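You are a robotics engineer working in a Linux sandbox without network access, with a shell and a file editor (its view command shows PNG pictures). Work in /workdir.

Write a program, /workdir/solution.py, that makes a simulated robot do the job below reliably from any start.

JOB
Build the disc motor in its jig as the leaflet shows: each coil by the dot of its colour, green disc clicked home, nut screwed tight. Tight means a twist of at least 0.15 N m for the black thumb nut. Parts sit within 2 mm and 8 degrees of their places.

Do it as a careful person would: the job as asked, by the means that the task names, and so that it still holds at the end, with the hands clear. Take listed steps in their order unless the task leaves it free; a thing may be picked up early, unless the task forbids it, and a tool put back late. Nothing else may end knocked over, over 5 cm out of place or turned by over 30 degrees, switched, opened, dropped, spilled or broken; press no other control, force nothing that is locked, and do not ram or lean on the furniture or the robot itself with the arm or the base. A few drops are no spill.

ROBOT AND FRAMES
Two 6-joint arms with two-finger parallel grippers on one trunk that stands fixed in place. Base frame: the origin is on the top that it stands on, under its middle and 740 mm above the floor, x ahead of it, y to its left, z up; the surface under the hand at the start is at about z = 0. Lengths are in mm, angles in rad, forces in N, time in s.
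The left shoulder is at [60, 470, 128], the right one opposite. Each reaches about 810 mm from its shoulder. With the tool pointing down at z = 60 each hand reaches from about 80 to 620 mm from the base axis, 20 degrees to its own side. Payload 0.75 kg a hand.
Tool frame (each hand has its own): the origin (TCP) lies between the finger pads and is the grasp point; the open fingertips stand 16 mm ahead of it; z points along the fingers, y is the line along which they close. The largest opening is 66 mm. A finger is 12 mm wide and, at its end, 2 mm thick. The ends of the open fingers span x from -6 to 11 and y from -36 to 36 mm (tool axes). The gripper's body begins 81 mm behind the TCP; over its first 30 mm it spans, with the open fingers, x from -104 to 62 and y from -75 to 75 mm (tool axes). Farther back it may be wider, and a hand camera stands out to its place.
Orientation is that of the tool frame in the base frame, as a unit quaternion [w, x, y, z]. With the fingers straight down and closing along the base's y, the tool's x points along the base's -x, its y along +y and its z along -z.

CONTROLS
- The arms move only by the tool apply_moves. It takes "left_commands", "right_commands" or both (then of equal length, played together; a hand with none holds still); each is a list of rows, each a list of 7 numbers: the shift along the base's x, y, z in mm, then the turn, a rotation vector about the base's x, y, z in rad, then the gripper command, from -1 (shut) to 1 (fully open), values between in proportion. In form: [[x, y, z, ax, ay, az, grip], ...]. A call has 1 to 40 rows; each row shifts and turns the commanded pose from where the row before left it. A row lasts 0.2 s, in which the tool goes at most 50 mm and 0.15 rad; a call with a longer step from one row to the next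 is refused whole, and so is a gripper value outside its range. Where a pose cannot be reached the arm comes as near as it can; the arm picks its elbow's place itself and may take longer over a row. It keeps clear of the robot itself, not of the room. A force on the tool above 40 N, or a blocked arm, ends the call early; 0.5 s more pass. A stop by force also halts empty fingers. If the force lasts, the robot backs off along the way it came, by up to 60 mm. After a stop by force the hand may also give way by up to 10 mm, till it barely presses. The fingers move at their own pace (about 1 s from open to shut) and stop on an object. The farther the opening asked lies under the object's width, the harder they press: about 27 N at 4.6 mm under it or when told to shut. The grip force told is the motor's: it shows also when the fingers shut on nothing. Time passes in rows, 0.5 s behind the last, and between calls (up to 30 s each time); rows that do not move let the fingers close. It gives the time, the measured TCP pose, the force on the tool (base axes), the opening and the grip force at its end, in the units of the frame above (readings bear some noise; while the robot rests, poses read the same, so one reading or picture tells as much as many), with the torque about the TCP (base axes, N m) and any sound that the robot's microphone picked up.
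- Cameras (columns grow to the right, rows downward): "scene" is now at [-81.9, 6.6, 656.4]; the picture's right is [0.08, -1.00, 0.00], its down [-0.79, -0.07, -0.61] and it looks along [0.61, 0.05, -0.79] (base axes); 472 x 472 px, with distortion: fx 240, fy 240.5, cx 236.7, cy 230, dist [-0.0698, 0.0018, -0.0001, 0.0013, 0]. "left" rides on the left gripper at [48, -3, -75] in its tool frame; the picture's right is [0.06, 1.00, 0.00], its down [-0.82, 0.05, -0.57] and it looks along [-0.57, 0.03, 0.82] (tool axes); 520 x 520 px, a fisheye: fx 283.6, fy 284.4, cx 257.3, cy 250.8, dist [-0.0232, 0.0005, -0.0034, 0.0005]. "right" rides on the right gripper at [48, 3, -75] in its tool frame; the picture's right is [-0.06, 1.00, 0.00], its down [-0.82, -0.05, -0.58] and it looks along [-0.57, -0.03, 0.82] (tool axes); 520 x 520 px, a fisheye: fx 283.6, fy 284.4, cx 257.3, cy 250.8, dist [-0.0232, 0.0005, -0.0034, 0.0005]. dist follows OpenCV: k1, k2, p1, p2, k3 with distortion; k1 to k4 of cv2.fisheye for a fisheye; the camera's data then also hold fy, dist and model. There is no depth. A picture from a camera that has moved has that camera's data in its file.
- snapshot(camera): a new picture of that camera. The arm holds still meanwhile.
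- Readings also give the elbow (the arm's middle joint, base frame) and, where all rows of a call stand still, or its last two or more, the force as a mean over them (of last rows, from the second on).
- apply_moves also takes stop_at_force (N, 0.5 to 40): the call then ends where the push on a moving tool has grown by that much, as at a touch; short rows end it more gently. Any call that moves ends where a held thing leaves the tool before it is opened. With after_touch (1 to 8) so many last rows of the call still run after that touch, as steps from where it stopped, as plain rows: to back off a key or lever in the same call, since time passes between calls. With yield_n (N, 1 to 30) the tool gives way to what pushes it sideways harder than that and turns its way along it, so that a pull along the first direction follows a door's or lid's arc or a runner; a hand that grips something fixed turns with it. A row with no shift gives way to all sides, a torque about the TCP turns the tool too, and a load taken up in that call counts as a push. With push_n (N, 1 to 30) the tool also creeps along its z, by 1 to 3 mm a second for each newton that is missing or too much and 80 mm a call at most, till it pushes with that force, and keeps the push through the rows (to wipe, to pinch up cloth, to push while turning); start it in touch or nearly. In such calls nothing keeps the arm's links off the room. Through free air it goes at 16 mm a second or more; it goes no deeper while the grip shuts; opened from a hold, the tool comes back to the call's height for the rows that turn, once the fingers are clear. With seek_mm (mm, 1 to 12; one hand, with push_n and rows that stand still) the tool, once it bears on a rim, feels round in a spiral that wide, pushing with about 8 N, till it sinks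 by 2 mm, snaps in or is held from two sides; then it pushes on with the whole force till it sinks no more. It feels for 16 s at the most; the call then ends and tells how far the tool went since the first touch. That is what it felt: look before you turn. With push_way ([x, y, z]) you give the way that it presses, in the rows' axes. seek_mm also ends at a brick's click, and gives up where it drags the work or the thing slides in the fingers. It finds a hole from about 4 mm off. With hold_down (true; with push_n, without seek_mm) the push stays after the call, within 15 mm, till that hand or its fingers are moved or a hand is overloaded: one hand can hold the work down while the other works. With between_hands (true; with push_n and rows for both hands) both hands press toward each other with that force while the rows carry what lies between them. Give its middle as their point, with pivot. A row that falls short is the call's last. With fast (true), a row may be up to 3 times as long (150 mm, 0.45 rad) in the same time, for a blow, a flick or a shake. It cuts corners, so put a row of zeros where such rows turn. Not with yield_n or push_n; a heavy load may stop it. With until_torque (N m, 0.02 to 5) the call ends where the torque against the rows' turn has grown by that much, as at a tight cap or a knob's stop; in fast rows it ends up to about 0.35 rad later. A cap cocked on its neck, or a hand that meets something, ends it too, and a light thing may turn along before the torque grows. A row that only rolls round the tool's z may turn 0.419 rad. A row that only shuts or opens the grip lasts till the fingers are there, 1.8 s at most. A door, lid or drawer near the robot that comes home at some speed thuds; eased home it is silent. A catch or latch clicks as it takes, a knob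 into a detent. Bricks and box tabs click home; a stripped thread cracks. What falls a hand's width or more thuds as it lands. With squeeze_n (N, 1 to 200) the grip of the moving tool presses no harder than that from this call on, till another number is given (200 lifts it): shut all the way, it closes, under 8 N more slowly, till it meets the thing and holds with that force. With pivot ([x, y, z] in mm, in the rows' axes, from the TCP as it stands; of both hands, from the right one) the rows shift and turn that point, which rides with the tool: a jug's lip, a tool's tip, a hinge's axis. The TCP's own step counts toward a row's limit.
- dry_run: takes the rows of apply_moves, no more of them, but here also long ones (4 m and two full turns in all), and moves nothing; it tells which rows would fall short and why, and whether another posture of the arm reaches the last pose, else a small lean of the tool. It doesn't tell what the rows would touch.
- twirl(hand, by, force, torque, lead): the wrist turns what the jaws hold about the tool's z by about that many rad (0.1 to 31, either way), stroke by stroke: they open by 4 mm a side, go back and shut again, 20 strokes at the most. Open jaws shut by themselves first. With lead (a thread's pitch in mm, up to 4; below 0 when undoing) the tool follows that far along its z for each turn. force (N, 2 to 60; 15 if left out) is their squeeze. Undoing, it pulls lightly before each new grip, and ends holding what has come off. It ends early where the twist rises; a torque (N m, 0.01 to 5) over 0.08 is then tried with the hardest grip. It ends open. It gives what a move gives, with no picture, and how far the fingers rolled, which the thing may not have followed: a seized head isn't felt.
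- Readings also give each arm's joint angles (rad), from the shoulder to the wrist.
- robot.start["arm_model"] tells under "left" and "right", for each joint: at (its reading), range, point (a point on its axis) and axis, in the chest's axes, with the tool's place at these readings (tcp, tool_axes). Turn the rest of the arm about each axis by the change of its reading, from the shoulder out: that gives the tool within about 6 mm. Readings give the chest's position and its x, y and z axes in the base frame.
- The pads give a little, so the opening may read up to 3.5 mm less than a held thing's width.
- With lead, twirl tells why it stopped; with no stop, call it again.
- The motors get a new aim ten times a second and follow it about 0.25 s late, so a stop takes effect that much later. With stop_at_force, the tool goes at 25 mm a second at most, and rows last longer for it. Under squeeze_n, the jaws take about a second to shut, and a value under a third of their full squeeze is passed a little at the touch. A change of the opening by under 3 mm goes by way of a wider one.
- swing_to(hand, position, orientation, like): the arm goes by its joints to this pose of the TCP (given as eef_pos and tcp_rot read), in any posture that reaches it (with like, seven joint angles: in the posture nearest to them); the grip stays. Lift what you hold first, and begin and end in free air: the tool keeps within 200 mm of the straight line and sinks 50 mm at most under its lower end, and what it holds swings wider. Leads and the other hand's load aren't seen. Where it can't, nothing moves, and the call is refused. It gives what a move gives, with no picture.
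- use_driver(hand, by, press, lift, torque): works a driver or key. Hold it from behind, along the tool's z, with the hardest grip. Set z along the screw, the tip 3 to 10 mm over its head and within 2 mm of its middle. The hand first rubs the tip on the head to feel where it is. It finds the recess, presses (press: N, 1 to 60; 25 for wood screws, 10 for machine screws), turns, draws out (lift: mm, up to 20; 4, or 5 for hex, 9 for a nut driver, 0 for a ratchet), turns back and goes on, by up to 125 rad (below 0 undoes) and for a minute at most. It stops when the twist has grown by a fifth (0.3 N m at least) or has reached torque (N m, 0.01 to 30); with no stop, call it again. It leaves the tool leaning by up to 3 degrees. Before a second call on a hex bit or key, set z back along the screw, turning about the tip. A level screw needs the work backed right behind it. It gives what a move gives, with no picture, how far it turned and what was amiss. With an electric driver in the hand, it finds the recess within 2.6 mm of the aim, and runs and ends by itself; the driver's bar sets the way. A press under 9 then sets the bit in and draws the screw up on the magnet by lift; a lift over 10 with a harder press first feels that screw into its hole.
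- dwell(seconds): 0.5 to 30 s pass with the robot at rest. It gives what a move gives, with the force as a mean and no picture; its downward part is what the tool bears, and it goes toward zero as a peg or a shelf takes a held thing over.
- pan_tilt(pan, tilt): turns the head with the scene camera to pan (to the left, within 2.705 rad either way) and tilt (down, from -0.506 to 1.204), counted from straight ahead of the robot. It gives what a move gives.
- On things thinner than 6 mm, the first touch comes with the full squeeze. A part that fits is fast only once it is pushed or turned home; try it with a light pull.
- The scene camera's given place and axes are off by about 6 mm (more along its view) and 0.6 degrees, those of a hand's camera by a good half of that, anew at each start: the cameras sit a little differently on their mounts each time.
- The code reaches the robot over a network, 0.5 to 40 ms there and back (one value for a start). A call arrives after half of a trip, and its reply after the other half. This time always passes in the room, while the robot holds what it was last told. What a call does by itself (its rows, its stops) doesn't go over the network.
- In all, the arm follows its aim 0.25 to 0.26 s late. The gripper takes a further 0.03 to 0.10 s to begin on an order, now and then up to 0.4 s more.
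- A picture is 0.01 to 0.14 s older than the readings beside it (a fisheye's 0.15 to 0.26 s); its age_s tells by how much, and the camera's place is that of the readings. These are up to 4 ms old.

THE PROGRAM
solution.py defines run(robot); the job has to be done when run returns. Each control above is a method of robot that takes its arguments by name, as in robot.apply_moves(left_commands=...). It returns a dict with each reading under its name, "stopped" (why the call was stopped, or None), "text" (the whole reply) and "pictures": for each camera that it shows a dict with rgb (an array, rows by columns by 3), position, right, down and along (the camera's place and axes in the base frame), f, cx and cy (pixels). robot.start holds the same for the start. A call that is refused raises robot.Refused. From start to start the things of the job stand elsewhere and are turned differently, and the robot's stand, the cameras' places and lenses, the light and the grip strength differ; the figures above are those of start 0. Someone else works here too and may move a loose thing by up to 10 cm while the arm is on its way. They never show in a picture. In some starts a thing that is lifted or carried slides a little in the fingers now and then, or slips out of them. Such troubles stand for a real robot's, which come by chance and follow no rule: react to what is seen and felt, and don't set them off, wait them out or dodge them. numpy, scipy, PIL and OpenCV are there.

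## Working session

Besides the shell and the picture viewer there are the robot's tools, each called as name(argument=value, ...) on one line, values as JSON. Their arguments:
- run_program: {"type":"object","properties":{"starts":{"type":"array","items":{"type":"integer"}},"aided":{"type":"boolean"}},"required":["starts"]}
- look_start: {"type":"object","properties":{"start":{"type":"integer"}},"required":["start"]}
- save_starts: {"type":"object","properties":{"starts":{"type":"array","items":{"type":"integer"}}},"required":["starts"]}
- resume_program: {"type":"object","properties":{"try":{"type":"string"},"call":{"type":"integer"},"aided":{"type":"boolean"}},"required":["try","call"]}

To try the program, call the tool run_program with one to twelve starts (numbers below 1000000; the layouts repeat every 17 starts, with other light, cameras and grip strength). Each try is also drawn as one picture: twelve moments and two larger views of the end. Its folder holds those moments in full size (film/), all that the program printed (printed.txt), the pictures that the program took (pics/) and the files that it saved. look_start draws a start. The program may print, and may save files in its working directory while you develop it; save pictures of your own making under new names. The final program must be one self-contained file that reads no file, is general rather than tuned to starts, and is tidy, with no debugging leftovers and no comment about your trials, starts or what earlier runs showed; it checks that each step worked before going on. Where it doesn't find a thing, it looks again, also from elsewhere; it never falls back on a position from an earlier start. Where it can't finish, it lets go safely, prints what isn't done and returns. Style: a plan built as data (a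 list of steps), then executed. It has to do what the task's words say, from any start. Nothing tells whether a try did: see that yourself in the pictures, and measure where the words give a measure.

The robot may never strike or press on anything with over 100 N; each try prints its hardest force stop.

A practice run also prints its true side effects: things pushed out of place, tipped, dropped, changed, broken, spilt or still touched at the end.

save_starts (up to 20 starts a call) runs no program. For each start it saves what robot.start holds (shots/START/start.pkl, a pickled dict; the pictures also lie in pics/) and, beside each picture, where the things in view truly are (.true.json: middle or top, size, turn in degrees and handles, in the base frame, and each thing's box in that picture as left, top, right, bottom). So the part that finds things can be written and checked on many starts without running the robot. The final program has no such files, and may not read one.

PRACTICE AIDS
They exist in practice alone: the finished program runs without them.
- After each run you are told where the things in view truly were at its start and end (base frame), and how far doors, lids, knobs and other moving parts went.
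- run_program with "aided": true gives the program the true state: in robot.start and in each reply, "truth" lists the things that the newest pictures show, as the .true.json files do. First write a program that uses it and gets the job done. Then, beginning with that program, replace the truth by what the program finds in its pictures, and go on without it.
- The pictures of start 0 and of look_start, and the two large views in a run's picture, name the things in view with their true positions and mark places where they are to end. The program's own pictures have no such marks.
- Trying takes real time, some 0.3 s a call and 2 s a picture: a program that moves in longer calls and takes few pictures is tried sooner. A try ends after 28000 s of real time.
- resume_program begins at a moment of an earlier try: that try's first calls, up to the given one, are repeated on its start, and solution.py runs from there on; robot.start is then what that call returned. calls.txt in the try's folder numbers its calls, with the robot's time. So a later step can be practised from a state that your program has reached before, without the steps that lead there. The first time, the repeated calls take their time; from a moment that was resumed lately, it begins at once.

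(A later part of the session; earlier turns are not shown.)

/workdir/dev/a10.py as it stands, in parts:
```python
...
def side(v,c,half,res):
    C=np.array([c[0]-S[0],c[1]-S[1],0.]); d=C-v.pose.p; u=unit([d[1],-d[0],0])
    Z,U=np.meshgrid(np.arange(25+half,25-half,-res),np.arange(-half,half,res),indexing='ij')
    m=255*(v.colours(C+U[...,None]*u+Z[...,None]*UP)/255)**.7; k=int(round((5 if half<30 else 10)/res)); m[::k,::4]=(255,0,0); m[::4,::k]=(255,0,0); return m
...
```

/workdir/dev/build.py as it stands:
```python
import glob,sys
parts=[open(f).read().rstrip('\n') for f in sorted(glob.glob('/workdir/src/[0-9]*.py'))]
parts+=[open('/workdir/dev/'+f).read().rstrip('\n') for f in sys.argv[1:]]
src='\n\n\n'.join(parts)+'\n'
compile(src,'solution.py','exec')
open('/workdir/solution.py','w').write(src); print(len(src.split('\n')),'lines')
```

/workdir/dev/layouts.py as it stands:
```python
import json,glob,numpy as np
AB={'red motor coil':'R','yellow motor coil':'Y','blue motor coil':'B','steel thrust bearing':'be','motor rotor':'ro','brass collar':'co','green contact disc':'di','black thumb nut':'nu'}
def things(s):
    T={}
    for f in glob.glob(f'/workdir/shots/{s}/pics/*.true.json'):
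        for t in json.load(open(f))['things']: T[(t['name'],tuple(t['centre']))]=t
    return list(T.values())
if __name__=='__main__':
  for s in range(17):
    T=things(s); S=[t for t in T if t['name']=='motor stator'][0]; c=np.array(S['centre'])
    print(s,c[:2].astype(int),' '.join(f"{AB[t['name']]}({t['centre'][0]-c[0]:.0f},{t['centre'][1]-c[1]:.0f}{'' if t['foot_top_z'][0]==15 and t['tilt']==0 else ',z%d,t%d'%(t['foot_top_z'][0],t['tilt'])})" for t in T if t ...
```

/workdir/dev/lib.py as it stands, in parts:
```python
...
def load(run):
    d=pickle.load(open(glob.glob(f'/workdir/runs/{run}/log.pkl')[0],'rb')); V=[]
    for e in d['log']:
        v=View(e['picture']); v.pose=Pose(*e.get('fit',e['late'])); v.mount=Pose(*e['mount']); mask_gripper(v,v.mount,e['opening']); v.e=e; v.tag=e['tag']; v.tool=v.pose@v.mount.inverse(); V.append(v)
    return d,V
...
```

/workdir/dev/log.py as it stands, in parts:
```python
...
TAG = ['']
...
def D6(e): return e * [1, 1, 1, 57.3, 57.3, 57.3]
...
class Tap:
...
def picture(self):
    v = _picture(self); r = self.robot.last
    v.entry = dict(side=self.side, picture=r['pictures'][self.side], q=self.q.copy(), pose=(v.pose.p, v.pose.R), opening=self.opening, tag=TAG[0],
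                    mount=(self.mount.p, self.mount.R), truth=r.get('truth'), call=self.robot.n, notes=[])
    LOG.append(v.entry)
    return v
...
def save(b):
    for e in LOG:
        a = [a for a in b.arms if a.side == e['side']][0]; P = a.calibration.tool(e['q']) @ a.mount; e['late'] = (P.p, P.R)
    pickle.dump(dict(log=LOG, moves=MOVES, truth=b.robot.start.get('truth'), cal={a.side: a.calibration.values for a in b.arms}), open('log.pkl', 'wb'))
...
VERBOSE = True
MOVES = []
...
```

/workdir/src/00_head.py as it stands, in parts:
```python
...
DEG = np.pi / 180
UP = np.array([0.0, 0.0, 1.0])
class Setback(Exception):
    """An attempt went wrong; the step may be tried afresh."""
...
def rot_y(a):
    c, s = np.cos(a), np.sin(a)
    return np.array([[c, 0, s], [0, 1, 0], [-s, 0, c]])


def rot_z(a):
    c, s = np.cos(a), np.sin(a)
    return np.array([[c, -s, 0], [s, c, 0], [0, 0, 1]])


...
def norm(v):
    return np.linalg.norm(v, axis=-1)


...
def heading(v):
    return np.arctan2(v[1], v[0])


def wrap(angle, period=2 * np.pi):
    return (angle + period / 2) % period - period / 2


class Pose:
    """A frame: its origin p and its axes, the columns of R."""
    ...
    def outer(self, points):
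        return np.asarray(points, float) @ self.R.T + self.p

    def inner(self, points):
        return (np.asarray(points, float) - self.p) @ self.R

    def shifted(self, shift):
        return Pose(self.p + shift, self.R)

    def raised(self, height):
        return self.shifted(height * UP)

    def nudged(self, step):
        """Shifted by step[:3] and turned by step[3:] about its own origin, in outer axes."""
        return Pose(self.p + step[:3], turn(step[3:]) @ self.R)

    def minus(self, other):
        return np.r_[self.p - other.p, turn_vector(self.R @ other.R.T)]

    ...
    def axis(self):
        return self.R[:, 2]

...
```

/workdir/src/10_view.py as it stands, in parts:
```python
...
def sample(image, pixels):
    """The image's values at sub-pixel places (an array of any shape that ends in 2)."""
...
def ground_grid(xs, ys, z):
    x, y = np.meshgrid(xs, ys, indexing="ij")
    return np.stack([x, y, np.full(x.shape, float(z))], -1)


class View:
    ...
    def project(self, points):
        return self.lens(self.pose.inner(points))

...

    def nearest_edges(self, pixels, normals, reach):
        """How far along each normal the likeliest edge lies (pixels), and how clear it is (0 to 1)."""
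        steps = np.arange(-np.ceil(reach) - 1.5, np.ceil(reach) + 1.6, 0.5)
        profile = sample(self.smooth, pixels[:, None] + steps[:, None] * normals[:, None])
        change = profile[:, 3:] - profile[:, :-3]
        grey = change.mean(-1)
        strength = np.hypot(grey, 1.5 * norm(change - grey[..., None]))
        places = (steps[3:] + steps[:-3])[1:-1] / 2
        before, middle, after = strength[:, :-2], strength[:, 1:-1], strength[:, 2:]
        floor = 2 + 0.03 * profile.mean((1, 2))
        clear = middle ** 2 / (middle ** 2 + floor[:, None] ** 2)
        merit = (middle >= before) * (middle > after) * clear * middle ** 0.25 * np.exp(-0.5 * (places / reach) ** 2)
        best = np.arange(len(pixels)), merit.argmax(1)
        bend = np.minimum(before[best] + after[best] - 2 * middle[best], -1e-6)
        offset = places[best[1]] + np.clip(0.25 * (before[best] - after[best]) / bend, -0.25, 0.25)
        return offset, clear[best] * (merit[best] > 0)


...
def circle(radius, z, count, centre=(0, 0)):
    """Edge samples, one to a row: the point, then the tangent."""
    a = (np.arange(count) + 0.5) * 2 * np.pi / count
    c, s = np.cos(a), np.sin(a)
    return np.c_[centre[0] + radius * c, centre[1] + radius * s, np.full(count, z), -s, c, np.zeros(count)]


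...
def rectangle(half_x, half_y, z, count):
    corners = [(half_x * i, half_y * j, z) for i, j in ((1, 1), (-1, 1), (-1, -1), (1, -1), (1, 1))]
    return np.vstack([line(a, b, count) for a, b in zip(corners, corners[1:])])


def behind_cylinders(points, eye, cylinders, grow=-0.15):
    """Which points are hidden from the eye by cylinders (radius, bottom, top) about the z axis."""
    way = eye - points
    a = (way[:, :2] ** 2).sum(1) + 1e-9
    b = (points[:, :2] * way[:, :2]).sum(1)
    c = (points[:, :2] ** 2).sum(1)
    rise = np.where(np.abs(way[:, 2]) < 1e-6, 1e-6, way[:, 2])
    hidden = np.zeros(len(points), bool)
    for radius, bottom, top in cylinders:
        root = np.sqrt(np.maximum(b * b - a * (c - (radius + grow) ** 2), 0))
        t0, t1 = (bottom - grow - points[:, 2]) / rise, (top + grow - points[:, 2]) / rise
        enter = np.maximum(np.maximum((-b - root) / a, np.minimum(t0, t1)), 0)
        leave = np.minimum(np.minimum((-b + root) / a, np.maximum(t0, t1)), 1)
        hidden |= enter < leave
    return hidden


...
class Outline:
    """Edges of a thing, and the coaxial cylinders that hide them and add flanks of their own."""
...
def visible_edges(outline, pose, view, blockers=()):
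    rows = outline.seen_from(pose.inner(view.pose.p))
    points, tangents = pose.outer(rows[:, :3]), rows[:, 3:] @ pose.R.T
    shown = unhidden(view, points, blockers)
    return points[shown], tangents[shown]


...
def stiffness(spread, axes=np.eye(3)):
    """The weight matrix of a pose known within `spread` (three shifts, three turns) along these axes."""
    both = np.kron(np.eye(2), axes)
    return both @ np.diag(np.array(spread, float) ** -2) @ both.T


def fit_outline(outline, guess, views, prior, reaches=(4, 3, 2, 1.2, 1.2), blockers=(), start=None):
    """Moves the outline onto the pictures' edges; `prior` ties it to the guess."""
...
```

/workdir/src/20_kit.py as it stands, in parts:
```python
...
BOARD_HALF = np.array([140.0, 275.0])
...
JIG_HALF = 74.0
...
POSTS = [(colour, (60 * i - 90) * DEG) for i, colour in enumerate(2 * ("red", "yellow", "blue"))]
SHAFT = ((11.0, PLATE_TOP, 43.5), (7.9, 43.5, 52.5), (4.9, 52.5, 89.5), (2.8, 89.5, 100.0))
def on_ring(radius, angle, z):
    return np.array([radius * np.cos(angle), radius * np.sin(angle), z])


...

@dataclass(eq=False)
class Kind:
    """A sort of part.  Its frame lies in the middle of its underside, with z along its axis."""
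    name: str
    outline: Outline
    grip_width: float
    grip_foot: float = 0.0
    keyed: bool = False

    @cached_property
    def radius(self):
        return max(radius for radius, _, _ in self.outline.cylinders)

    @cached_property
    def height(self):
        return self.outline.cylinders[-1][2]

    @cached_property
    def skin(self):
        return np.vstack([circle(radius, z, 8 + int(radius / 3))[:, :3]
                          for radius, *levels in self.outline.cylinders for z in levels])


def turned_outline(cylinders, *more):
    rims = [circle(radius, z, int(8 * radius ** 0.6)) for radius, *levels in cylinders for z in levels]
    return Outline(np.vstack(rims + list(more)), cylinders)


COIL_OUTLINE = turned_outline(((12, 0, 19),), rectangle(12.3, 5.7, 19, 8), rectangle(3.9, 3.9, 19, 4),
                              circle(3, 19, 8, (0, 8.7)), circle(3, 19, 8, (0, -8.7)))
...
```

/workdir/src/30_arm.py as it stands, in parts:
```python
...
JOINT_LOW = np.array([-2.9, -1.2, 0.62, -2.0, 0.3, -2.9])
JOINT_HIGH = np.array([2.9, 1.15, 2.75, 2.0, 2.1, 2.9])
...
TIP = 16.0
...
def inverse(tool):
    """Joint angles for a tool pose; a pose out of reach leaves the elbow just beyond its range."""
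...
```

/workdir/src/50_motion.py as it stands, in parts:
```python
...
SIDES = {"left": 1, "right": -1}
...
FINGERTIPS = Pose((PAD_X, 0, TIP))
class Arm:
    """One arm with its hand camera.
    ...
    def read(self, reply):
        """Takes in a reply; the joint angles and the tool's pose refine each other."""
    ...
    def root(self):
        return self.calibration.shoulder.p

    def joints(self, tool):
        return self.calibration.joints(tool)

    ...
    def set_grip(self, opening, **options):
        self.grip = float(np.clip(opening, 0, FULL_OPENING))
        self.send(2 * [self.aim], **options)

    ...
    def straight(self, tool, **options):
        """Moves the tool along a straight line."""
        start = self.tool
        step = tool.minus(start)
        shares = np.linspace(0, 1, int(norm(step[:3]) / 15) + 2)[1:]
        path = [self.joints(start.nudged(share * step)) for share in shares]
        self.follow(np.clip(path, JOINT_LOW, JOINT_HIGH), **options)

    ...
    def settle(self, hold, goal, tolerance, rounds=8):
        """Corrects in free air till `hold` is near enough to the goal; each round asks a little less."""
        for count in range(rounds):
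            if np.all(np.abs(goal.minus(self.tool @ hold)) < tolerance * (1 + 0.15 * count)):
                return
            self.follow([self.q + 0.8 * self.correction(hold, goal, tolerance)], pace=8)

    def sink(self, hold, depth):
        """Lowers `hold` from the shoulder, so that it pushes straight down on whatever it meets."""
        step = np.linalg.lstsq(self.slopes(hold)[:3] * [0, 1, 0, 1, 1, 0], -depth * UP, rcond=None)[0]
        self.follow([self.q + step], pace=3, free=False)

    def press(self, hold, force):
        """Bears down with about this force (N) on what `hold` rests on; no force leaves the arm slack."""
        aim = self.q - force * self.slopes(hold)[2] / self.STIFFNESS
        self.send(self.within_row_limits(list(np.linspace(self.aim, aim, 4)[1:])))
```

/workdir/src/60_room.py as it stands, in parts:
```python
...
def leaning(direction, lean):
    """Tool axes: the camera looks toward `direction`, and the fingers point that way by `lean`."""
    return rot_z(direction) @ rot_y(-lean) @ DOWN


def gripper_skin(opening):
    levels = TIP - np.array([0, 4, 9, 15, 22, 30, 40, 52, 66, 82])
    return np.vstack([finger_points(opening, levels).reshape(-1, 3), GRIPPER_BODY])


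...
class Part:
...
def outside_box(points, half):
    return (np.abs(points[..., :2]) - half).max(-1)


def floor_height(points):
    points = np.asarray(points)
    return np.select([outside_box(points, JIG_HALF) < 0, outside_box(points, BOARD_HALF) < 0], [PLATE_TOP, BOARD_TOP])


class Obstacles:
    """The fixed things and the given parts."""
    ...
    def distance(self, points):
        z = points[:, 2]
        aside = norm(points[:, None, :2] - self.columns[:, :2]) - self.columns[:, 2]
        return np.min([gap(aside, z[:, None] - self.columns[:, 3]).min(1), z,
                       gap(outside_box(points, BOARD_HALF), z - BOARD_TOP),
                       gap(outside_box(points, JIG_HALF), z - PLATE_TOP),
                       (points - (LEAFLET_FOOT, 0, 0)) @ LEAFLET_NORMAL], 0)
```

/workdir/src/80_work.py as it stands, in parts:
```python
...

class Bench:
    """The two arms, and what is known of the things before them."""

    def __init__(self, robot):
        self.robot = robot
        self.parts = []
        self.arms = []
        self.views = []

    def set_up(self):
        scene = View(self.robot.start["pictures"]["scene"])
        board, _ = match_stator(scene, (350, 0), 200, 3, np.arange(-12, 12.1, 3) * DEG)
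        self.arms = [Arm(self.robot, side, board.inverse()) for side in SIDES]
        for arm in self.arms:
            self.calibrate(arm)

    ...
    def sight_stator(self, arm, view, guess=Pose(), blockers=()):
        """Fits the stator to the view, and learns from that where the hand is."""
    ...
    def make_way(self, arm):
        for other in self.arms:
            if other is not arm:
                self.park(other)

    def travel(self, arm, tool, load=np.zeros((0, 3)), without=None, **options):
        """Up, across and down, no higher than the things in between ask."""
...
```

View /workdir/pics/m1.png

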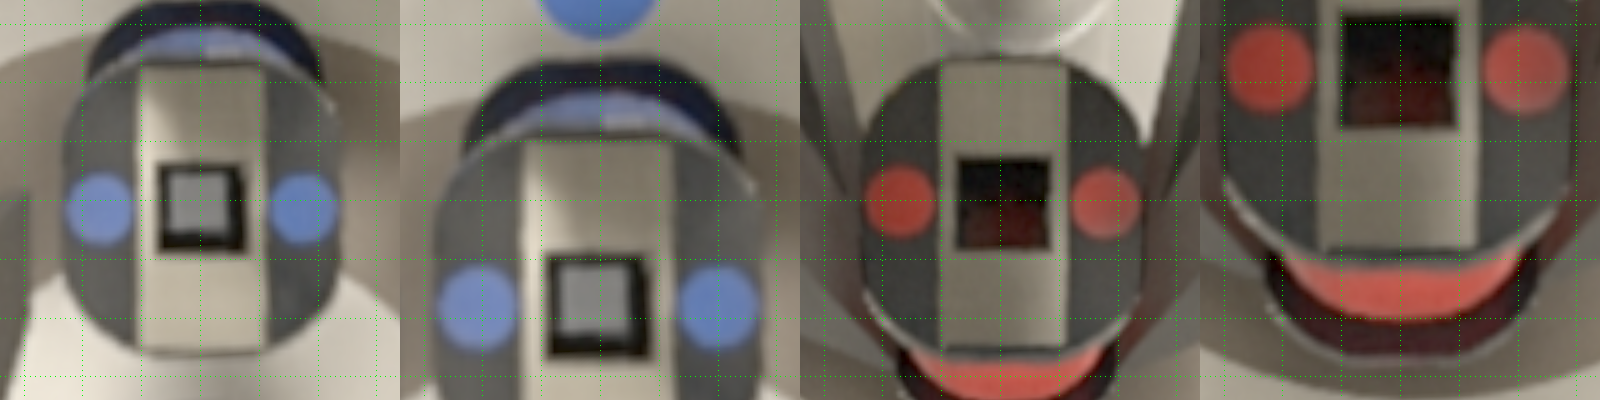

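```bash
cd /workdir && python - <<'E'
s=open('src/10_view.py').read()
s=s.replace('''def behind_cylinders(''','''def rounded(half_x, half_y, radius, z):
    """A rectangle with round corners."""
    corners = circle(radius, z, 24)
    corners[:, :2] += np.sign(corners[:, :2]) * [half_x - radius, half_y - radius]
    sides = rectangle(half_x, half_y, z, 11)
    return np.vstack([corners, sides[(np.abs(sides[:, :2]) < [half_x - radius, half_y - radius]).any(1)]])


def behind_cylinders(''')
s=s.replace('''    def nearest_edges(''','''    @cached_property
    def edge_field(self):
        """For each pixel the cosine and sine of twice its gradient's angle, scaled by the edge's clarity."""
        image = cv2.GaussianBlur(self.rgb, (0, 0), 1.0)
        x, y = (cv2.Sobel(image, -1, *order) / 8 for order in ((1, 0), (0, 1)))
        xx, yy, xy = (x * x).mean(-1), (y * y).mean(-1), (x * y).mean(-1)
        return np.dstack([xx - yy, 2 * xy]) / (xx + yy + (1.5 + 0.04 * image.mean(-1)) ** 2)[..., None]

    def nearest_edges(''')
s=s.replace('''@dataclass
class Fit:''','''def best_shift(outline, pose, view, shifts, blockers=()):
    """The best of these shifts of a pose, by how well the outline then lies along edges: (score, pose)."""
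    points, tangents = visible_edges(outline, pose, view, blockers)
    if len(points) < 12:
        return 0.0, pose
    x, y = view.across(points, tangents)[1].T
    field = sample(view.edge_field, view.project(points + shifts[:, None]))
    scores = (field * np.c_[x * x - y * y, 2 * x * y]).sum(-1).mean(1)
    return float(scores.max()), pose.shifted(shifts[scores.argmax()])


@dataclass
class Fit:''')
open('src/10_view.py','w').write(s)
s=open('src/20_kit.py').read()
i=s.index('COIL_OUTLINE')
s=s[:i]+'''COIL_OUTLINE = Outline(
    np.vstack([rounded(13, 12, 9, 18.3), rounded(13, 12, 9, 0.3), rectangle(12.2, 5.45, 19, 8), rectangle(4, 4, 19, 4),
               circle(3, 18.8, 10, (0, 8.7)), circle(3, 18.8, 10, (0, -8.7)), circle(10.9, 1.6, 30)]),
    ((12, 0, 1.5), (10.9, 1.5, 17), (12, 17, 18.7)))
COILS = {colour: Kind(f"{colour} coil", COIL_OUTLINE, 26, (0, 19), keyed=True) for colour in ("red", "yellow", "blue")}
DISC = Kind("green disc", turned_outline(((53, 0, 4), (15, 4, 13)), circle(8.2, 13, 24)), 30, (4, 13))
BEARING = Kind("bearing", turned_outline(((13, 0, 9),), circle(5.3, 9, 20)), 26, (0, 9))
ROTOR = Kind("rotor", turned_outline(((53, 0, 10), (22, 10, 34)), circle(5.3, 34, 20)), 44, (16, 34))
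COLLAR = Kind("collar", turned_outline(((11, 0, 9),), circle(5.3, 9, 20)), 22, (0, 9))
NUT = Kind("nut", turned_outline(((14, 0, 13),)), 28, (0, 13))
'''
s=s.replace("    grip_foot: float = 0.0\n","    grip_levels: tuple\n")
open('src/20_kit.py','w').write(s)
E
cat > src/70_plan.py <<'E'
# ---------------------------------------------------------------- choosing grasps

PEGS = np.array([(x, y) for x in (-70, 0, 70) for y in (120, 180, 245)] + [(-72, -165), (72, -165)], float)
LEANS = np.array([0, 12, 24, 34, -12, -24, -34]) * DEG
TURNING_LEANS = np.array([54, 48, 42, -42]) * DEG
REGRASP_COST = 5.0
TIP_HALF = 4.6


@dataclass
class Goal:
    """Where a part is to be let go: its pose, the turns about the upright that are as good, and the way in."""
    pose: Pose
    spins: np.ndarray
    approach: float
    final: bool = False
    square: bool = False


@dataclass
class Move:
    """One carry: the arm, the part's pose in the tool frame, the fingers' opening before, and the target."""
    cost: float
    arm: Arm = None
    hold: Pose = None
    opening: float = 0.0
    target: Pose = None
    final: bool = False


def evenly(count):
    return np.arange(count) * 2 * np.pi / count


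def cheapest(moves):
    return min(moves, key=lambda move: move.cost, default=Move(np.inf))


def grasp(kind, pose, axes, ground):
    """The tool's pose with these axes, its fingers as deep round the part as the ground allows."""
    low, high = kind.grip_levels
    middle = pose.outer((low + high) / 2 * UP)
    across, along = ground.axis @ axes[:, 0], -ground.axis @ axes[:, 2]
    depth = min((ground.inner(middle)[2] - TIP_HALF * abs(across)) / along, (high - low) / 2 + 0.5)
    return Pose(middle + depth * axes[:, 2], axes) @ FINGERTIPS.inverse()


class Planner:
    """Finds the cheapest next carry on a part's way to its goal."""

    def __init__(self, arms, parts, part):
        self.arms, self.kind = arms, part.kind
        self.obstacles = Obstacles(other for other in parts if other is not part)
        self.skins = {gap: gripper_skin(self.kind.grip_width + 2 * gap) for gap in (7, 4.5, 2.5)}
        self.wanted = np.minimum(2.5 + 0.15 * (TIP - self.skins[7][:, 2]), 14)

    def strain(self, arm, tool, rise):
        """The cost of the arm's postures at this pose and that far above it."""
        cost = 0.0
        for pose in (tool.raised(rise), tool):
            q = arm.calibration.joints(pose, exact=False)
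            margin = np.minimum(q - JOINT_LOW, JOINT_HIGH - q)
            if margin.min() < 0.03:
                return np.inf
            cost += np.sum(np.maximum(1 - margin / [0.2, 0.2, 0.6, 0.5, 0.3, 0.5], 0) ** 2 * [1, 1, 3, 1, 1, 1])
        return cost + 0.05 * q[5] ** 2 + 0.2 * q[3] ** 2

    def crowding(self, tool, gap):
        """The cost of the gripper's nearness to other things; the ground under the fingertips is no such thing."""
        points = tool.outer(self.skins[gap])
        points[:, 2] += 1.5
        room = self.obstacles.distance(points)
        wanted = np.minimum(self.wanted, points[:, 2] - points[:, 2].min() + 1.0)
        return 8 * np.maximum(1 - room / wanted, 0).max() ** 2 if room.min() > 0 else np.inf

    def grasps(self, pose):
        """Tool poses that take the part as it lies, each with a key that tells how it is then held."""
        kind = self.kind
        if pose.tilt < 25 * DEG:
            ground = pose @ Pose(kind.grip_levels[0] * UP)
            for direction in evenly(4 if kind.keyed else 24):
                for lean in LEANS:
                    yield (direction * kind.keyed, lean), grasp(kind, pose, pose.R @ leaning(direction, lean), ground)
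            return
        ground = Pose(floor_height(pose.outer(kind.skin)).min() * UP)
        if pose.tilt > 155 * DEG:
            directions = heading(pose.R[:, 0]) + evenly(4 if kind.keyed else 24)
        else:
            directions = heading(pose.axis) + evenly(2)
        for direction in directions:
            for lean in np.r_[LEANS, TURNING_LEANS]:
                key = direction * (kind.keyed or len(directions) == 2), lean
                yield key, grasp(kind, pose, leaning(direction, lean), ground)

    def picks(self, pose):
        """For each way of holding the part, the cheapest way to take it so."""
        best = {}
        for key, tool in self.grasps(pose):
            crowding, gap = min((self.crowding(tool, gap) + 0.1 * (7 - gap) ** 2, gap) for gap in self.skins)
            for arm in self.arms if crowding < np.inf else ():
                cost = crowding + 0.6 * self.strain(arm, tool, 35) + 2 * key[1] ** 2
                if cost < best.get((arm, key), Move(np.inf)).cost:
                    best[arm, key] = Move(cost, arm, tool.inverse() @ pose, self.kind.grip_width + 2 * gap)
        return sorted(best.values(), key=lambda move: move.cost)

    def carries(self, picks, goal, sequel=lambda target: 0.0, limit=np.inf):
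        """The cheapest carry to the goal; `sequel` tells what it costs to go on from a target."""
        best = Move(limit)
        for pick in picks:
            slant = np.pi - pick.hold.tilt
            askew = abs(wrap(heading(pick.hold.R[1]), np.pi / 2)) * self.kind.keyed
            if goal.final and (slant > (3 if goal.square else 38) * DEG or askew > 12 * DEG):
                continue
            for spin in goal.spins:
                target = Pose(goal.pose.p, rot_z(spin) @ goal.pose.R)
                tool = target @ pick.hold.inverse()
                cost = pick.cost + 3 * goal.final * slant ** 2
                for more in (lambda: self.strain(pick.arm, tool, goal.approach), lambda: self.crowding(tool, 2.5),
                             lambda: sequel(target)):
                    cost += more() if cost < best.cost else 0
                if cost < best.cost:
                    best = Move(cost, pick.arm, pick.hold, pick.opening, target, goal.final)
        return best if best.arm else Move(np.inf)
E
cat >> dev/lib.py <<'E'
NAMES = {'red motor coil': COILS['red'], 'yellow motor coil': COILS['yellow'], 'blue motor coil': COILS['blue'], 'steel thrust bearing': BEARING,
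         'motor rotor': ROTOR, 'brass collar': COLLAR, 'green contact disc': DISC, 'black thumb nut': NUT}
E
cd dev; cat > c1.py <<'E'
from lib import *
from layouts import things
for s in range(17):
    T=things(s); S=np.array([t for t in T if t['name']=='motor stator'][0]['centre'])*[1,1,0]
    class R: start=pickle.load(open(f'../shots/{s}/start.pkl','rb'))
    arms=[Arm(R,h,Pose(-S)) for h in SIDES]; T=[t for t in T if t['name'] in NAMES]
    parts=[Part(NAMES[t['name']], Pose((*(t['centre'] - S)[:2], t['foot_top_z'][0]), rot_z(t['yaw'] * DEG))) for t in T]; out=[]; t0=time.time()
    for i,(p,t) in enumerate(zip(parts,T)):
        if t['tilt']>3: out.append('   -     '); continue
        if i<6: a=POSTS[i][1]; g=Goal(Pose(on_ring(40,a,25),rot_z(a)),evenly(2),30,True)
        else: z={DISC:44,BEARING:57,ROTOR:49,COLLAR:83,NUT:92}[p.kind]; g=Goal(Pose(z*UP),evenly(24),110-z,True,p.kind is NUT)
        P=Planner(arms,parts,p); m=P.carries(P.picks(p.pose),g)
        out.append(f"{p.kind.name[:2]}{m.arm.side[0].upper()}{m.cost:4.1f}/{180-m.hold.tilt/DEG:2.0f}" if m.arm else p.kind.name[:2]+'  none  ')
        if i<6: p.pose=g.pose
    print(s,' '.join(out),round(time.time()-t0,1))
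E
python c1.py
```

```text
0 reL 0.8/12 yeL 2.3/12 blL 1.0/ 0 reL 0.3/ 0 yeL 1.9/12 blL 0.7/ 0 beL 0.2/12 roR 0.9/24    -      grR 1.0/24 nuL 1.8/ 0 1.2
1 reR 2.8/24 yeR 1.4/24 blL 3.6/34 reL 1.0/24 yeR 0.3/ 0 blL 3.6/34    -      roR 0.1/ 0    -         -      nu  none   0.8
2 reR 3.8/34 yeR 1.3/24 blR 2.4/12 reL 1.0/24    -      blL 3.6/34 beR 0.1/ 0 roR 0.1/ 0 coR 0.1/ 0 grR 0.0/ 0 nu  none   1.6
3 reR 1.1/24 yeR 1.8/24 blR 1.4/12 reL 0.4/12 yeR 0.4/ 0 blR 5.1/34 beR 0.9/24 roR 0.0/ 0 coR 0.0/ 0 grR 0.6/12 nu  none   2.1
4 reR 1.4/24 yeR 5.5/12 blR 2.1/12 reL 0.4/12    -      blL 4.6/34    -      roR 0.0/ 0 coR 0.9/24 grR 0.5/12    -      1.6
5 reR 1.8/24 yeR 4.5/34 blR 3.8/12 reL 1.0/24 yeR 0.5/12 blR 2.4/34 beL 1.9/34 roR 0.1/ 0 coL 2.0/34    -      nu  none   1.4
6 reR 2.8/24 yeR 3.7/34 blR 3.2/12 reL 1.0/24 yeR 0.8/12 blL 3.6/34 beL 2.0/34    -      coL 2.2/24 grR 0.0/ 0 nu  none   1.6
7 reR 1.0/24 yeR 1.3/24 blR 3.1/12 reL 0.5/12 yeR 2.5/12 blL 4.3/34 beR 0.0/ 0 roR 0.0/ 0 coL 1.2/24 grR 0.3/12 nu  none   1.4
8 reL 0.3/12 yeL 1.3/ 0 blL 0.3/ 0 reL 0.2/ 0 yeL 0.2/ 0 blL 0.4/ 0    -      roR 0.6/12 coL 0.3/ 0 grR 0.6/12    -      1.2
9 reR 2.3/24 yeR 1.3/24 blL 3.6/34 reL 1.1/24 yeR 0.3/ 0 blL 3.6/34 beL 1.8/34 roR 0.1/ 0 coL 2.0/34 grR 0.4/12 nu  none   1.6
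10 reR 1.4/24 yeR 0.9/12 blL 3.6/34 reL 1.0/24 yeR 1.9/12 blL 4.0/34 beL 2.0/34 roR 0.1/ 0 coR 0.6/12    -      nu  none   1.4
11 reR 1.5/12 yeR 1.6/24 blR 3.2/12 reL 1.0/24    -      blR 2.6/34 beR 0.2/12 roR 0.1/ 0 coL 1.9/34 grR 0.4/12 nu  none   1.8
12 reL 1.8/24 yeR 5.0/34 blL 3.8/34 reL 0.3/12 yeL 0.3/12 blL 3.7/12 beL 0.9/24 roR 0.3/12 coL 1.0/24 grR 0.4/12 nu  none   1.7
13 reR 2.0/24 yeR 1.2/24 blR 3.2/12 reL 1.0/24 yeR 0.3/ 0 blL 3.6/34 beL 1.9/34 roR 0.1/ 0 coR 0.9/12    -      nu  none   1.4
14 reR 3.8/34 yeR 1.2/24 blR 3.2/12 reL 1.0/24 yeR 0.3/ 0 blL 3.6/34 beL 1.9/34 roR 0.1/ 0 coR 1.6/24    -      nu  none   1.5
15 reR 2.8/24 yeR 0.6/12 blR 3.2/12 reL 1.1/24 yeL 1.0/24 blL 3.6/34 beR 0.0/ 0 roR 0.1/ 0 coL 1.8/34 grR 0.1/ 0 nu  none   1.7
16 reR 3.7/34 yeR 4.4/34 blR 4.3/34 reL 1.0/24 yeR 0.4/12 blL 3.6/34 beL 1.9/34 roR 0.1/ 0 coR 0.0/ 0    -      nu  none   1.8
```

```bash
cd /workdir && cat >> src/70_plan.py <<'E'

    def free_spots(self, near, count=3):
        """Level places with room for the part, well within both arms' reach."""
        spots = ground_grid(np.arange(-220, 121, 10), np.arange(-250, 251, 10), 0).reshape(-1, 3)
        spots[:, 2] = floor_height(spots)
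        columns = self.obstacles.columns
        room = np.min([(norm(spots[:, None, :2] - columns[:, :2]) - columns[:, 2]).min(1),
                       norm(spots[:, None, :2] - PEGS).min(1) - 8, outside_box(spots, JIG_HALF),
                       np.abs(outside_box(spots, BOARD_HALF))], 0) - self.kind.radius
        cost = np.where(room > 8, (np.maximum(30 - room, 0) / 12) ** 2, np.inf) + norm(spots - near) / 250
        cost += sum((np.maximum(norm((spots - arm.root)[:, :2]) - 470, 0) / 70) ** 2 for arm in self.arms)
        cost[spots[:, 0] < self.arms[0].root[0] + 90] = np.inf
        while count and cost.min() < np.inf:
            spot = spots[cost.argmin()]
            cost[norm(spots - spot) < 60] = np.inf
            count -= 1
            yield spot

    def by_way_of_upright(self, picks, spot, goal, limit):
        known = {}

        def sequel(target):
            key = round(heading(target.R[:, 0]) / DEG) % 180 * self.kind.keyed
            if key not in known:
                known[key] = REGRASP_COST + self.carries(self.picks(target), goal).cost
            return known[key]

        return self.carries(picks, Goal(Pose(spot), evenly(24), 25), sequel, limit)

    def by_way_of_flank(self, pick, spot, limit):
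        def sequel(target):
            return 2 * REGRASP_COST + self.carries(self.picks(target), Goal(Pose(spot), evenly(8), 25)).cost

        axes = rot_y(np.pi / 2) @ rot_z(np.pi / 2 - heading(pick.hold.R[1]))
        return self.carries([pick], Goal(Pose(spot + self.kind.radius * UP, axes), evenly(12), 25), sequel, limit)

    def next_move(self, picks, near, goal):
        """Straight to the goal if that is easy enough; else to a place where the part can be taken anew."""
        best = self.carries(picks, goal)
        for spot in self.free_spots(near):
            if best.cost > REGRASP_COST + 1:
                best = cheapest([best, self.by_way_of_upright(picks, spot, goal, best.cost)])
        for spot in self.free_spots(near, 2):
            for pick in picks:
                if best.cost > 3 * REGRASP_COST:
                    best = cheapest([best, self.by_way_of_flank(pick, spot, best.cost)])
        if best.arm is None:
            raise Setback(f"there is no way to handle the {self.kind.name} as it lies")
        return best
E
cat >> src/80_work.py <<'E'

    def take(self, part, move):
        """Grips the part and lifts it a little; returns its pose in the tool frame."""
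        arm, kind, hold = move.arm, part.kind, move.hold
        hover = np.ptp(kind.grip_levels) + 2 * kind.radius * norm(part.pose.axis[:2]) * (kind.radius < 20) + 16
        self.make_way(arm)
        arm.grip = move.opening
        self.travel(arm, part.pose.raised(hover) @ hold.inverse(), rest=2)
        fit = refit(kind, part.pose, arm.picture(), self.blockers(part))
        if fit.support < 0.4:
            raise Setback(f"the {kind.name} is no longer where it was seen")
        arm.settle(hold, fit.pose.raised(hover - 8), ROUGHLY)
        arm.straight(fit.pose.raised(5) @ hold.inverse(), pace=6)
        arm.settle(hold, fit.pose.raised(5), CLOSELY)
        for _ in range(2):
            short = (arm.tool @ hold).p[2] - fit.pose.p[2]
            if short > 0.7:
                arm.sink(hold, short + 1)
        self.note('at part', (arm.tool @ hold).minus(fit.pose), fit.support, fit.pose.minus(part.pose))
        hold = arm.tool.inverse() @ fit.pose
        arm.set_grip(0)
        if abs(arm.opening + 2.5 - kind.grip_width) > 6:
            raise Setback(f"the fingers missed the {kind.name}")
        arm.straight(arm.tool.raised(22), pace=10, rest=1)
        return self.inspect(arm, kind, hold)[0]

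    def blockers(self, part=None):
        return [(Pose(), SHAFT)] + [(other.pose, other.kind.outline.cylinders) for other in self.parts if other is not part]

    def inspect(self, arm, kind, hold):
        """Sees how the part sits in the fingers."""
        view = arm.picture()
        fit = refit_held(kind, arm.tool, hold, view)
        self.note('held', (arm.tool.inverse() @ fit.pose).minus(hold), fit.support, arm.opening, view=view, kind=kind, hold=arm.tool.inverse() @ fit.pose)
        if fit.support < 0.25:
            raise Setback(f"the {kind.name} is not to be seen between the fingers")
        return arm.tool.inverse() @ fit.pose, view

    def bring(self, part, move, hold, height):
        self.travel(move.arm, move.target.raised(height) @ hold.inverse(), hold.outer(part.kind.skin), part, rest=2)
        return self.inspect(move.arm, part.kind, hold)

    def let_go(self, arm, rise):
        arm.press(FINGERTIPS, 0)
        arm.set_grip(arm.opening + 9)
        arm.straight(arm.tool.raised(rise), pace=12, rest=1)

    def set_down(self, part, move, hold):
        arm = move.arm
        hold, _ = self.bring(part, move, hold, 18)
        arm.straight(move.target.raised(6) @ hold.inverse(), pace=8)
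        arm.settle(hold, move.target.raised(6), ROUGHLY)
        arm.sink(hold, (arm.tool @ hold).p[2] - move.target.p[2] + 3)
        part.pose = arm.tool @ hold
        self.note('down', part.pose.minus(move.target))
        self.let_go(arm, 35)

    def thread_on(self, part, move, hold, entry):
        arm, seat = move.arm, move.target
        hold, view = self.bring(part, move, hold, entry + 12)
        self.sight_stator(arm, view, blockers=self.blockers(part)[1:] + [(arm.tool @ hold, part.kind.outline.cylinders)])
        height = lambda: (arm.tool @ hold).p[2] - seat.p[2]
        arm.straight(seat.raised(entry + 5) @ hold.inverse(), pace=6)
        level = entry
        for attempt in range(5):
            arm.settle(hold, seat.raised(level + 5), FINELY)
            self.note('settled', (arm.tool @ hold).minus(seat))
            arm.sink(hold, height() - level + 6)
            self.note('sunk', (arm.tool @ hold).minus(seat))
            while 4 < height() < level - 2.5:
                level = height()
                if level > 11:
                    arm.straight(seat.raised(max(level - 12, 5)) @ hold.inverse(), pace=5, free=False)
                else:
                    arm.sink(hold, level + 2)
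                self.note('  slid', (arm.tool @ hold).minus(seat))
            if height() <= 4:
                break
            level = height()
            arm.straight(arm.tool.raised(6), pace=6)
        arm.press(hold, 8)
        self.note('pressed', (arm.tool @ hold).minus(seat))
        return hold
E
cat >> src/40_find.py <<'E'


# ---------------------------------------------------------------- finding parts

def shift_grid(first, second, reach, step):
    span = np.arange(-reach, reach + step / 2, step)
    return (span[:, None, None] * first + span[:, None] * second).reshape(-1, 3)


def refit(kind, pose, view, blockers):
    """Fits a part that lies within a few millimetres of this pose."""
    _, start = best_shift(kind.outline, pose, view, shift_grid(*np.eye(3)[:2], 7, 0.7), blockers)
    level = norm(pose.axis[:2]) < 3 * DEG
    prior = stiffness([5, 5, 1.0] + 2 * [0.01 if level else 0.05] + [0.05 if kind.keyed or not level else 1e-3])
    return fit_outline(kind.outline, start, [view], prior, blockers=blockers)


def refit_held(kind, tool, hold, view):
    """Fits a part that may have slid or swung between the fingers."""
    middle = Pose(np.mean(kind.grip_levels) * UP)
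    centred = tool @ Pose((hold @ middle).p * [1, 0, 1], hold.R)
    shifts = shift_grid(tool.R[:, 0], tool.axis, 7, 0.7)
    blockers = [(Pose(), SHAFT)]
    guesses = [best_shift(kind.outline, centred.nudged(np.r_[0, 0, 0, swing * tool.R[:, 1]]) @ middle.inverse(),
                          view, shifts, blockers) for swing in np.arange(-30, 31, 5) * DEG]
    prior = stiffness([3, 1, 2, 0.03, 0.1, 0.04], tool.R)
    if not kind.keyed:
        prior[3:, 3:] += 1e6 * np.outer(centred.axis, centred.axis)
    starts = centred @ middle.inverse(), max(guesses, key=lambda guess: guess[0])[1]
    return max((fit_outline(kind.outline, starts[0], [view], prior, (5, 4, 3, 2, 1.5, 1.5), blockers, start) for start in starts),
               key=lambda fit: fit.support)
E
python - <<'E'
s=open('/workdir/src/80_work.py').read()
s=s.replace('''class Bench:''','''ROUGHLY = np.array([1.2, 1.2, 4, 0.025, 0.025, 0.03])
CLOSELY = np.array([0.7, 0.7, 2.5, 0.02, 0.02, 0.025])
FINELY = np.array([0.4, 0.4, 2.2, 0.014, 0.014, 0.016])


class Bench:''')
open('/workdir/src/80_work.py','w').write(s)
E
cat >> dev/log.py <<'E'
def note(self, what, *vals, view=None, kind=None, hold=None):
    if view is not None: view.entry.update(kind=kind.name, hold=(hold.p, hold.R))
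    if VERBOSE: print(' ', self.robot.n, what, *[D6(v) if np.shape(v) == (6,) else np.round(v, 2) for v in vals], MOVES[-1]['force'])
Bench.note = note
NAMES = {'red motor coil': COILS['red'], 'yellow motor coil': COILS['yellow'], 'blue motor coil': COILS['blue'], 'steel thrust bearing': BEARING,
         'motor rotor': ROTOR, 'brass collar': COLLAR, 'green contact disc': DISC, 'black thumb nut': NUT}
def true_parts(truth, S=None):
    if S is None: S = np.array([t for t in truth if t['name'] == 'motor stator'][0]['centre']) * [1, 1, 0]
    return [Part(NAMES[t['name']], Pose((*(t['centre'] - S)[:2], t['foot_top_z'][0]), rot_z(t['yaw'] * DEG))) for t in truth if t['name'] in NAMES], S
def extra(r): return ' | '.join(l for l in r['text'].split('\n') if not l.startswith(('left_', 'right_', 'chest', 'head', 'time')))
E
cat > dev/e4.py <<'E'
def run(robot):
    b = Bench(Tap(robot))
    try:
        b.set_up(); b.parts, S = true_parts(robot.start['truth'])
        steps = [(COILS[c], Pose(on_ring(40, a, 25), rot_z(a)), 43) for c, a in POSTS] + [(k, Pose(z * UP), 101) for k, z in ((DISC, 44), (BEARING, 57), (ROTOR, 49), (COLLAR, 83), (NUT, 99))]
        for kind, seat, top in steps:
            part = [p for p in b.parts if p.kind is kind and not p.mounted][0]; entry = top - seat.p[2]
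            goal = Goal(seat, evenly(2 if kind.keyed else 24), entry + 12, True, kind is NUT)
            while not part.mounted:
                P = Planner(b.arms, b.parts, part); move = P.next_move(P.picks(part.pose), part.pose.p, goal); arm = move.arm
                print('==', kind.name, arm.side, 'cost %.1f slant %.0f' % (move.cost, 180 - move.hold.tilt / DEG), 'phi %.0f' % (heading(move.hold.R[1]) / DEG), move.final, 'call', b.robot.n)
                TAG[0] = 'take ' + kind.name; hold = b.take(part, move)
                TAG[0] = 'put ' + kind.name
                if not move.final:
                    b.set_down(part, move, hold); continue
                hold = b.thread_on(part, move, hold, entry)
                if kind is DISC:
                    for f in (14, 20, 26):
                        arm.press(hold, f); b.note(f'press {f}', (arm.tool @ hold).minus(seat)); print(extra(arm.reply))
                if kind is NUT:
                    for i in range(4):
                        r = b.robot.twirl(hand=arm.side, by=25, force=20, torque=0.25, lead=1); arm.read(r); print(extra(r), D6((arm.tool @ hold).minus(seat)))
                        if r['stopped']: break
                    arm.aim = arm.q
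                b.let_go(arm, 30); TAG[0] = 'done ' + kind.name; arm.picture()
                part.pose, part.mounted = move.target, True
    except Exception: traceback.print_exc()
    save(b)
E
python dev/build.py log.py e4.py
```

```text
1271 lines
```

run_program(starts=[3], aided=true)

```text
start 3: the program ran to its end; ended at 447 s after 407 calls; force stops 0; side effects: none; picture: runs/013_start3/film.png
truly, at the start (base frame, mm): red motor coil middle [423.0, -2.0, 25.0], turned -94.0 degrees; yellow motor coil middle [256.0, 116.0, 25.0], turned -70.0 degrees; blue motor coil middle [321.0, 32.0, 25.0], turned 96.0 degrees; red motor coil middle [312.0, 82.0, 25.0], turned 136.0 degrees; yellow motor coil middle [177.0, 46.0, 25.0], turned 142.0 degrees; blue motor coil middle [357.0, 137.0, 25.0], turned 31.0 degrees; steel thrust bearing middle [171.0, 114.0, 20.0], turned 27.0 degrees; motor rotor middle [378.0, -306.0, 32.0], turned -138.0 degrees; brass collar middle [215.0, -1.0, 20.0], turned -35.0 degrees; green contact disc middle [179.0, -284.0, 22.0], turned 101.0 degrees; black thumb nut middle [427.0, 172.0, 22.0], turned -147.0 degrees; motor stator middle [309.0, -75.0, 58.0], turned -90.0 degrees; motor board middle [309.0, -75.0, 12.0], turned -90.0 degrees; blue work shirt middle [276.0, 387.0, 44.0], its own corners (two of the hem, then the upper outer ends) [[183.0, 380.0, 3.0], [286.0, 405.0, 2.0], [195.0, 264.0, 12.0], [208.0, 447.0, 1.0]], the middle of its top edge [384.0, 356.0, 5.0], 12% lying open; motor leaflet middle [579.0, -51.0, 133.0], turned -92.0 degrees
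truly, at the end (base frame, mm): red motor coil middle [309.0, -116.0, 35.0], turned -90.0 degrees; yellow motor coil middle [373.0, -110.0, 37.0], turned 154.0 degrees; blue motor coil middle [344.0, -56.0, 35.0], turned -150.0 degrees; yellow motor coil middle [274.0, -55.0, 35.0], turned -31.0 degrees; blue motor coil middle [274.0, -96.0, 35.0], turned -150.0 degrees; steel thrust bearing middle [308.0, -76.0, 62.0], turned 1.0 degrees; motor rotor middle [374.0, -308.0, 32.0], turned -138.0 degrees; brass collar middle [215.0, -1.0, 20.0], turned -35.0 degrees; green contact disc middle [309.0, -76.0, 51.0], turned 22.0 degrees; black thumb nut middle [427.0, 172.0, 22.0], turned -147.0 degrees; blue work shirt middle [276.0, 387.0, 44.0], its own corners (two of the hem, then the upper outer ends) [[183.0, 380.0, 3.0], [286.0, 405.0, 2.0], [195.0, 264.0, 12.0], [208.0, 447.0, 1.0]], the middle of its top edge [384.0, 356.0, 5.0], 12% lying open; grey work shirt middle [288.0, -521.0, 46.0], its own corners (two of the hem, then the upper outer ends) [[383.0, -563.0, 2.0], [354.0, -545.0, 2.0], [385.0, -482.0, 31.0], [383.0, -494.0, 4.0]], the middle of its top edge [230.0, -499.0, 80.0], 12% lying open; motor stator middle [309.0, -76.0, 58.0], turned -90.0 degrees; motor board middle [309.0, -75.0, 12.0], turned -90.0 degrees; motor leaflet middle [579.0, -51.0, 133.0], turned -92.0 degrees
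-1.1 -0.5 -0.8  0.5] [1.2, 6.4, 7.5]
  346 press 14 [-0.2 -1.  -1.2 -1.6 -1.8 31.5] [-3.1, 4.5, 13.7]
right joints allow a turn about the tool's z of: [1.92, -4.189]
  347 press 20 [ 0.2 -1.1 -1.3 -2.6 -3.  32.7] [-3.7, 6.0, 15.6]
right joints allow a turn about the tool's z of: [1.92, -4.189]
  348 press 26 [ 0.8 -1.2 -1.8 -3.6 -4.4 34.2] [-3.9, 5.0, 22.0]
right joints allow a turn about the tool's z of: [1.92, -4.189]
== bearing right cost 0.9 slant 24 phi 150 True call 352
  370 at part [-2.2 -1.3  1.  -0.3  1.   0.6] 0.69 [-1.3 -0.5 -0.3  0.   0.   0. ] [0.2, -1.3, 5.4]
  373 held [-1.2  1.9  1.7 -0.4  1.3  0.2] 0.67 25.0 [-0.4, 0.8, -3.2]
  375 held [-0.1  0.   0.1 -0.1 -0.2  0. ] 0.76 25.0 [1.6, 4.2, -0.8]
  sight r True [ 0.8 -1.  -1.6  0.   0.2  0.1]
  376 settled [ 0.3  0.1 49.4 -0.1  0.  -0.1] [0.0, 0.1, 1.7]
  377 sunk [ 0.9 -2.2 43.  -0.8 -0.   0.6] [-0.3, -0.2, 7.1]
  380 settled [-0.2  0.3 50.4 -0.2  0.4  0.4] [-2.6, -3.3, -0.1]
  381 sunk [ 1.4  0.6 39.7 -1.1  0.7  0.4] [1.0, -1.4, 0.3]
  382   slid [ 0.1  0.8 29.2  0.1 -0.1  0.3] [2.9, 3.7, 3.0]
  383   slid [ 0.2  1.1 22.5  0.8 -0.5  0. ] [3.1, 3.7, 3.0]
  384   slid [ 0.4  1.  16.2  1.1 -0.7 -0. ] [1.5, 5.4, 3.2]
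  385   slid [ 0.3  1.   8.5  0.5 -0.5  0.4] [0.9, 0.4, 1.3]
  386   slid [ 0.9  1.  -0.3 -0.2 -0.3  0.6] [-0.4, -2.1, 1.4]
  387 pressed [ 0.4  0.6 -0.3 -0.2 -0.2  0.6] [3.4, 8.7, 1.5]
== rotor right cost 0.0 slant 0 phi -105 True call 391
  403 at part [-1.7 -1.9 -1.1 -0.5  0.2  0.1] 0.7 [ 0.9 -0.2 -1.8 -0.3  1.   0. ] [-1.9, -0.2, 1.0]
  406 held [-0.6 -0.5  5.2  0.1 -9.3  0.1] 0.34 42.5 [-0.1, 0.5, -3.2]
Traceback (most recent call last):
  File "solution.py", line 1258, in run
    hold = b.thread_on(part, move, hold, entry)
  File "solution.py", line 1164, in thread_on
    hold, view = self.bring(part, move, hold, entry + 12)
                 ~~~~~~~~~~^^^^^^^^^^^^^^^^^^^^^^^^^^^^^^
  File "solution.py", line 1144, in bring
    self.travel(move.arm, move.target.raised(height) @ hold.inverse(), hold.outer(part.kind.skin), part, rest=2)
    ~~~~~~~~~~~^^^^^^^^^^^^^^^^^^^^^^^^^^^^^^^^^^^^^^^^^^^^^^^^^^^^^^^^^^^^^^^^^^^^^^^^^^^^^^^^^^^^^^^^^^^^^^^^^
  File "solution.py", line 1082, in travel
    arm.follow(np.clip(path, JOINT_LOW, JOINT_HIGH), **options)
    ~~~~~~~~~~^^^^^^^^^^^^^^^^^^^^^^^^^^^^^^^^^^^^^^^^^^^^^^^^^
  File "solution.py", line 708, in follow
    raise Setback(f"the {self.side} arm was stopped on its way")
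<run_path>.Setback: the right arm was stopped on its way
```

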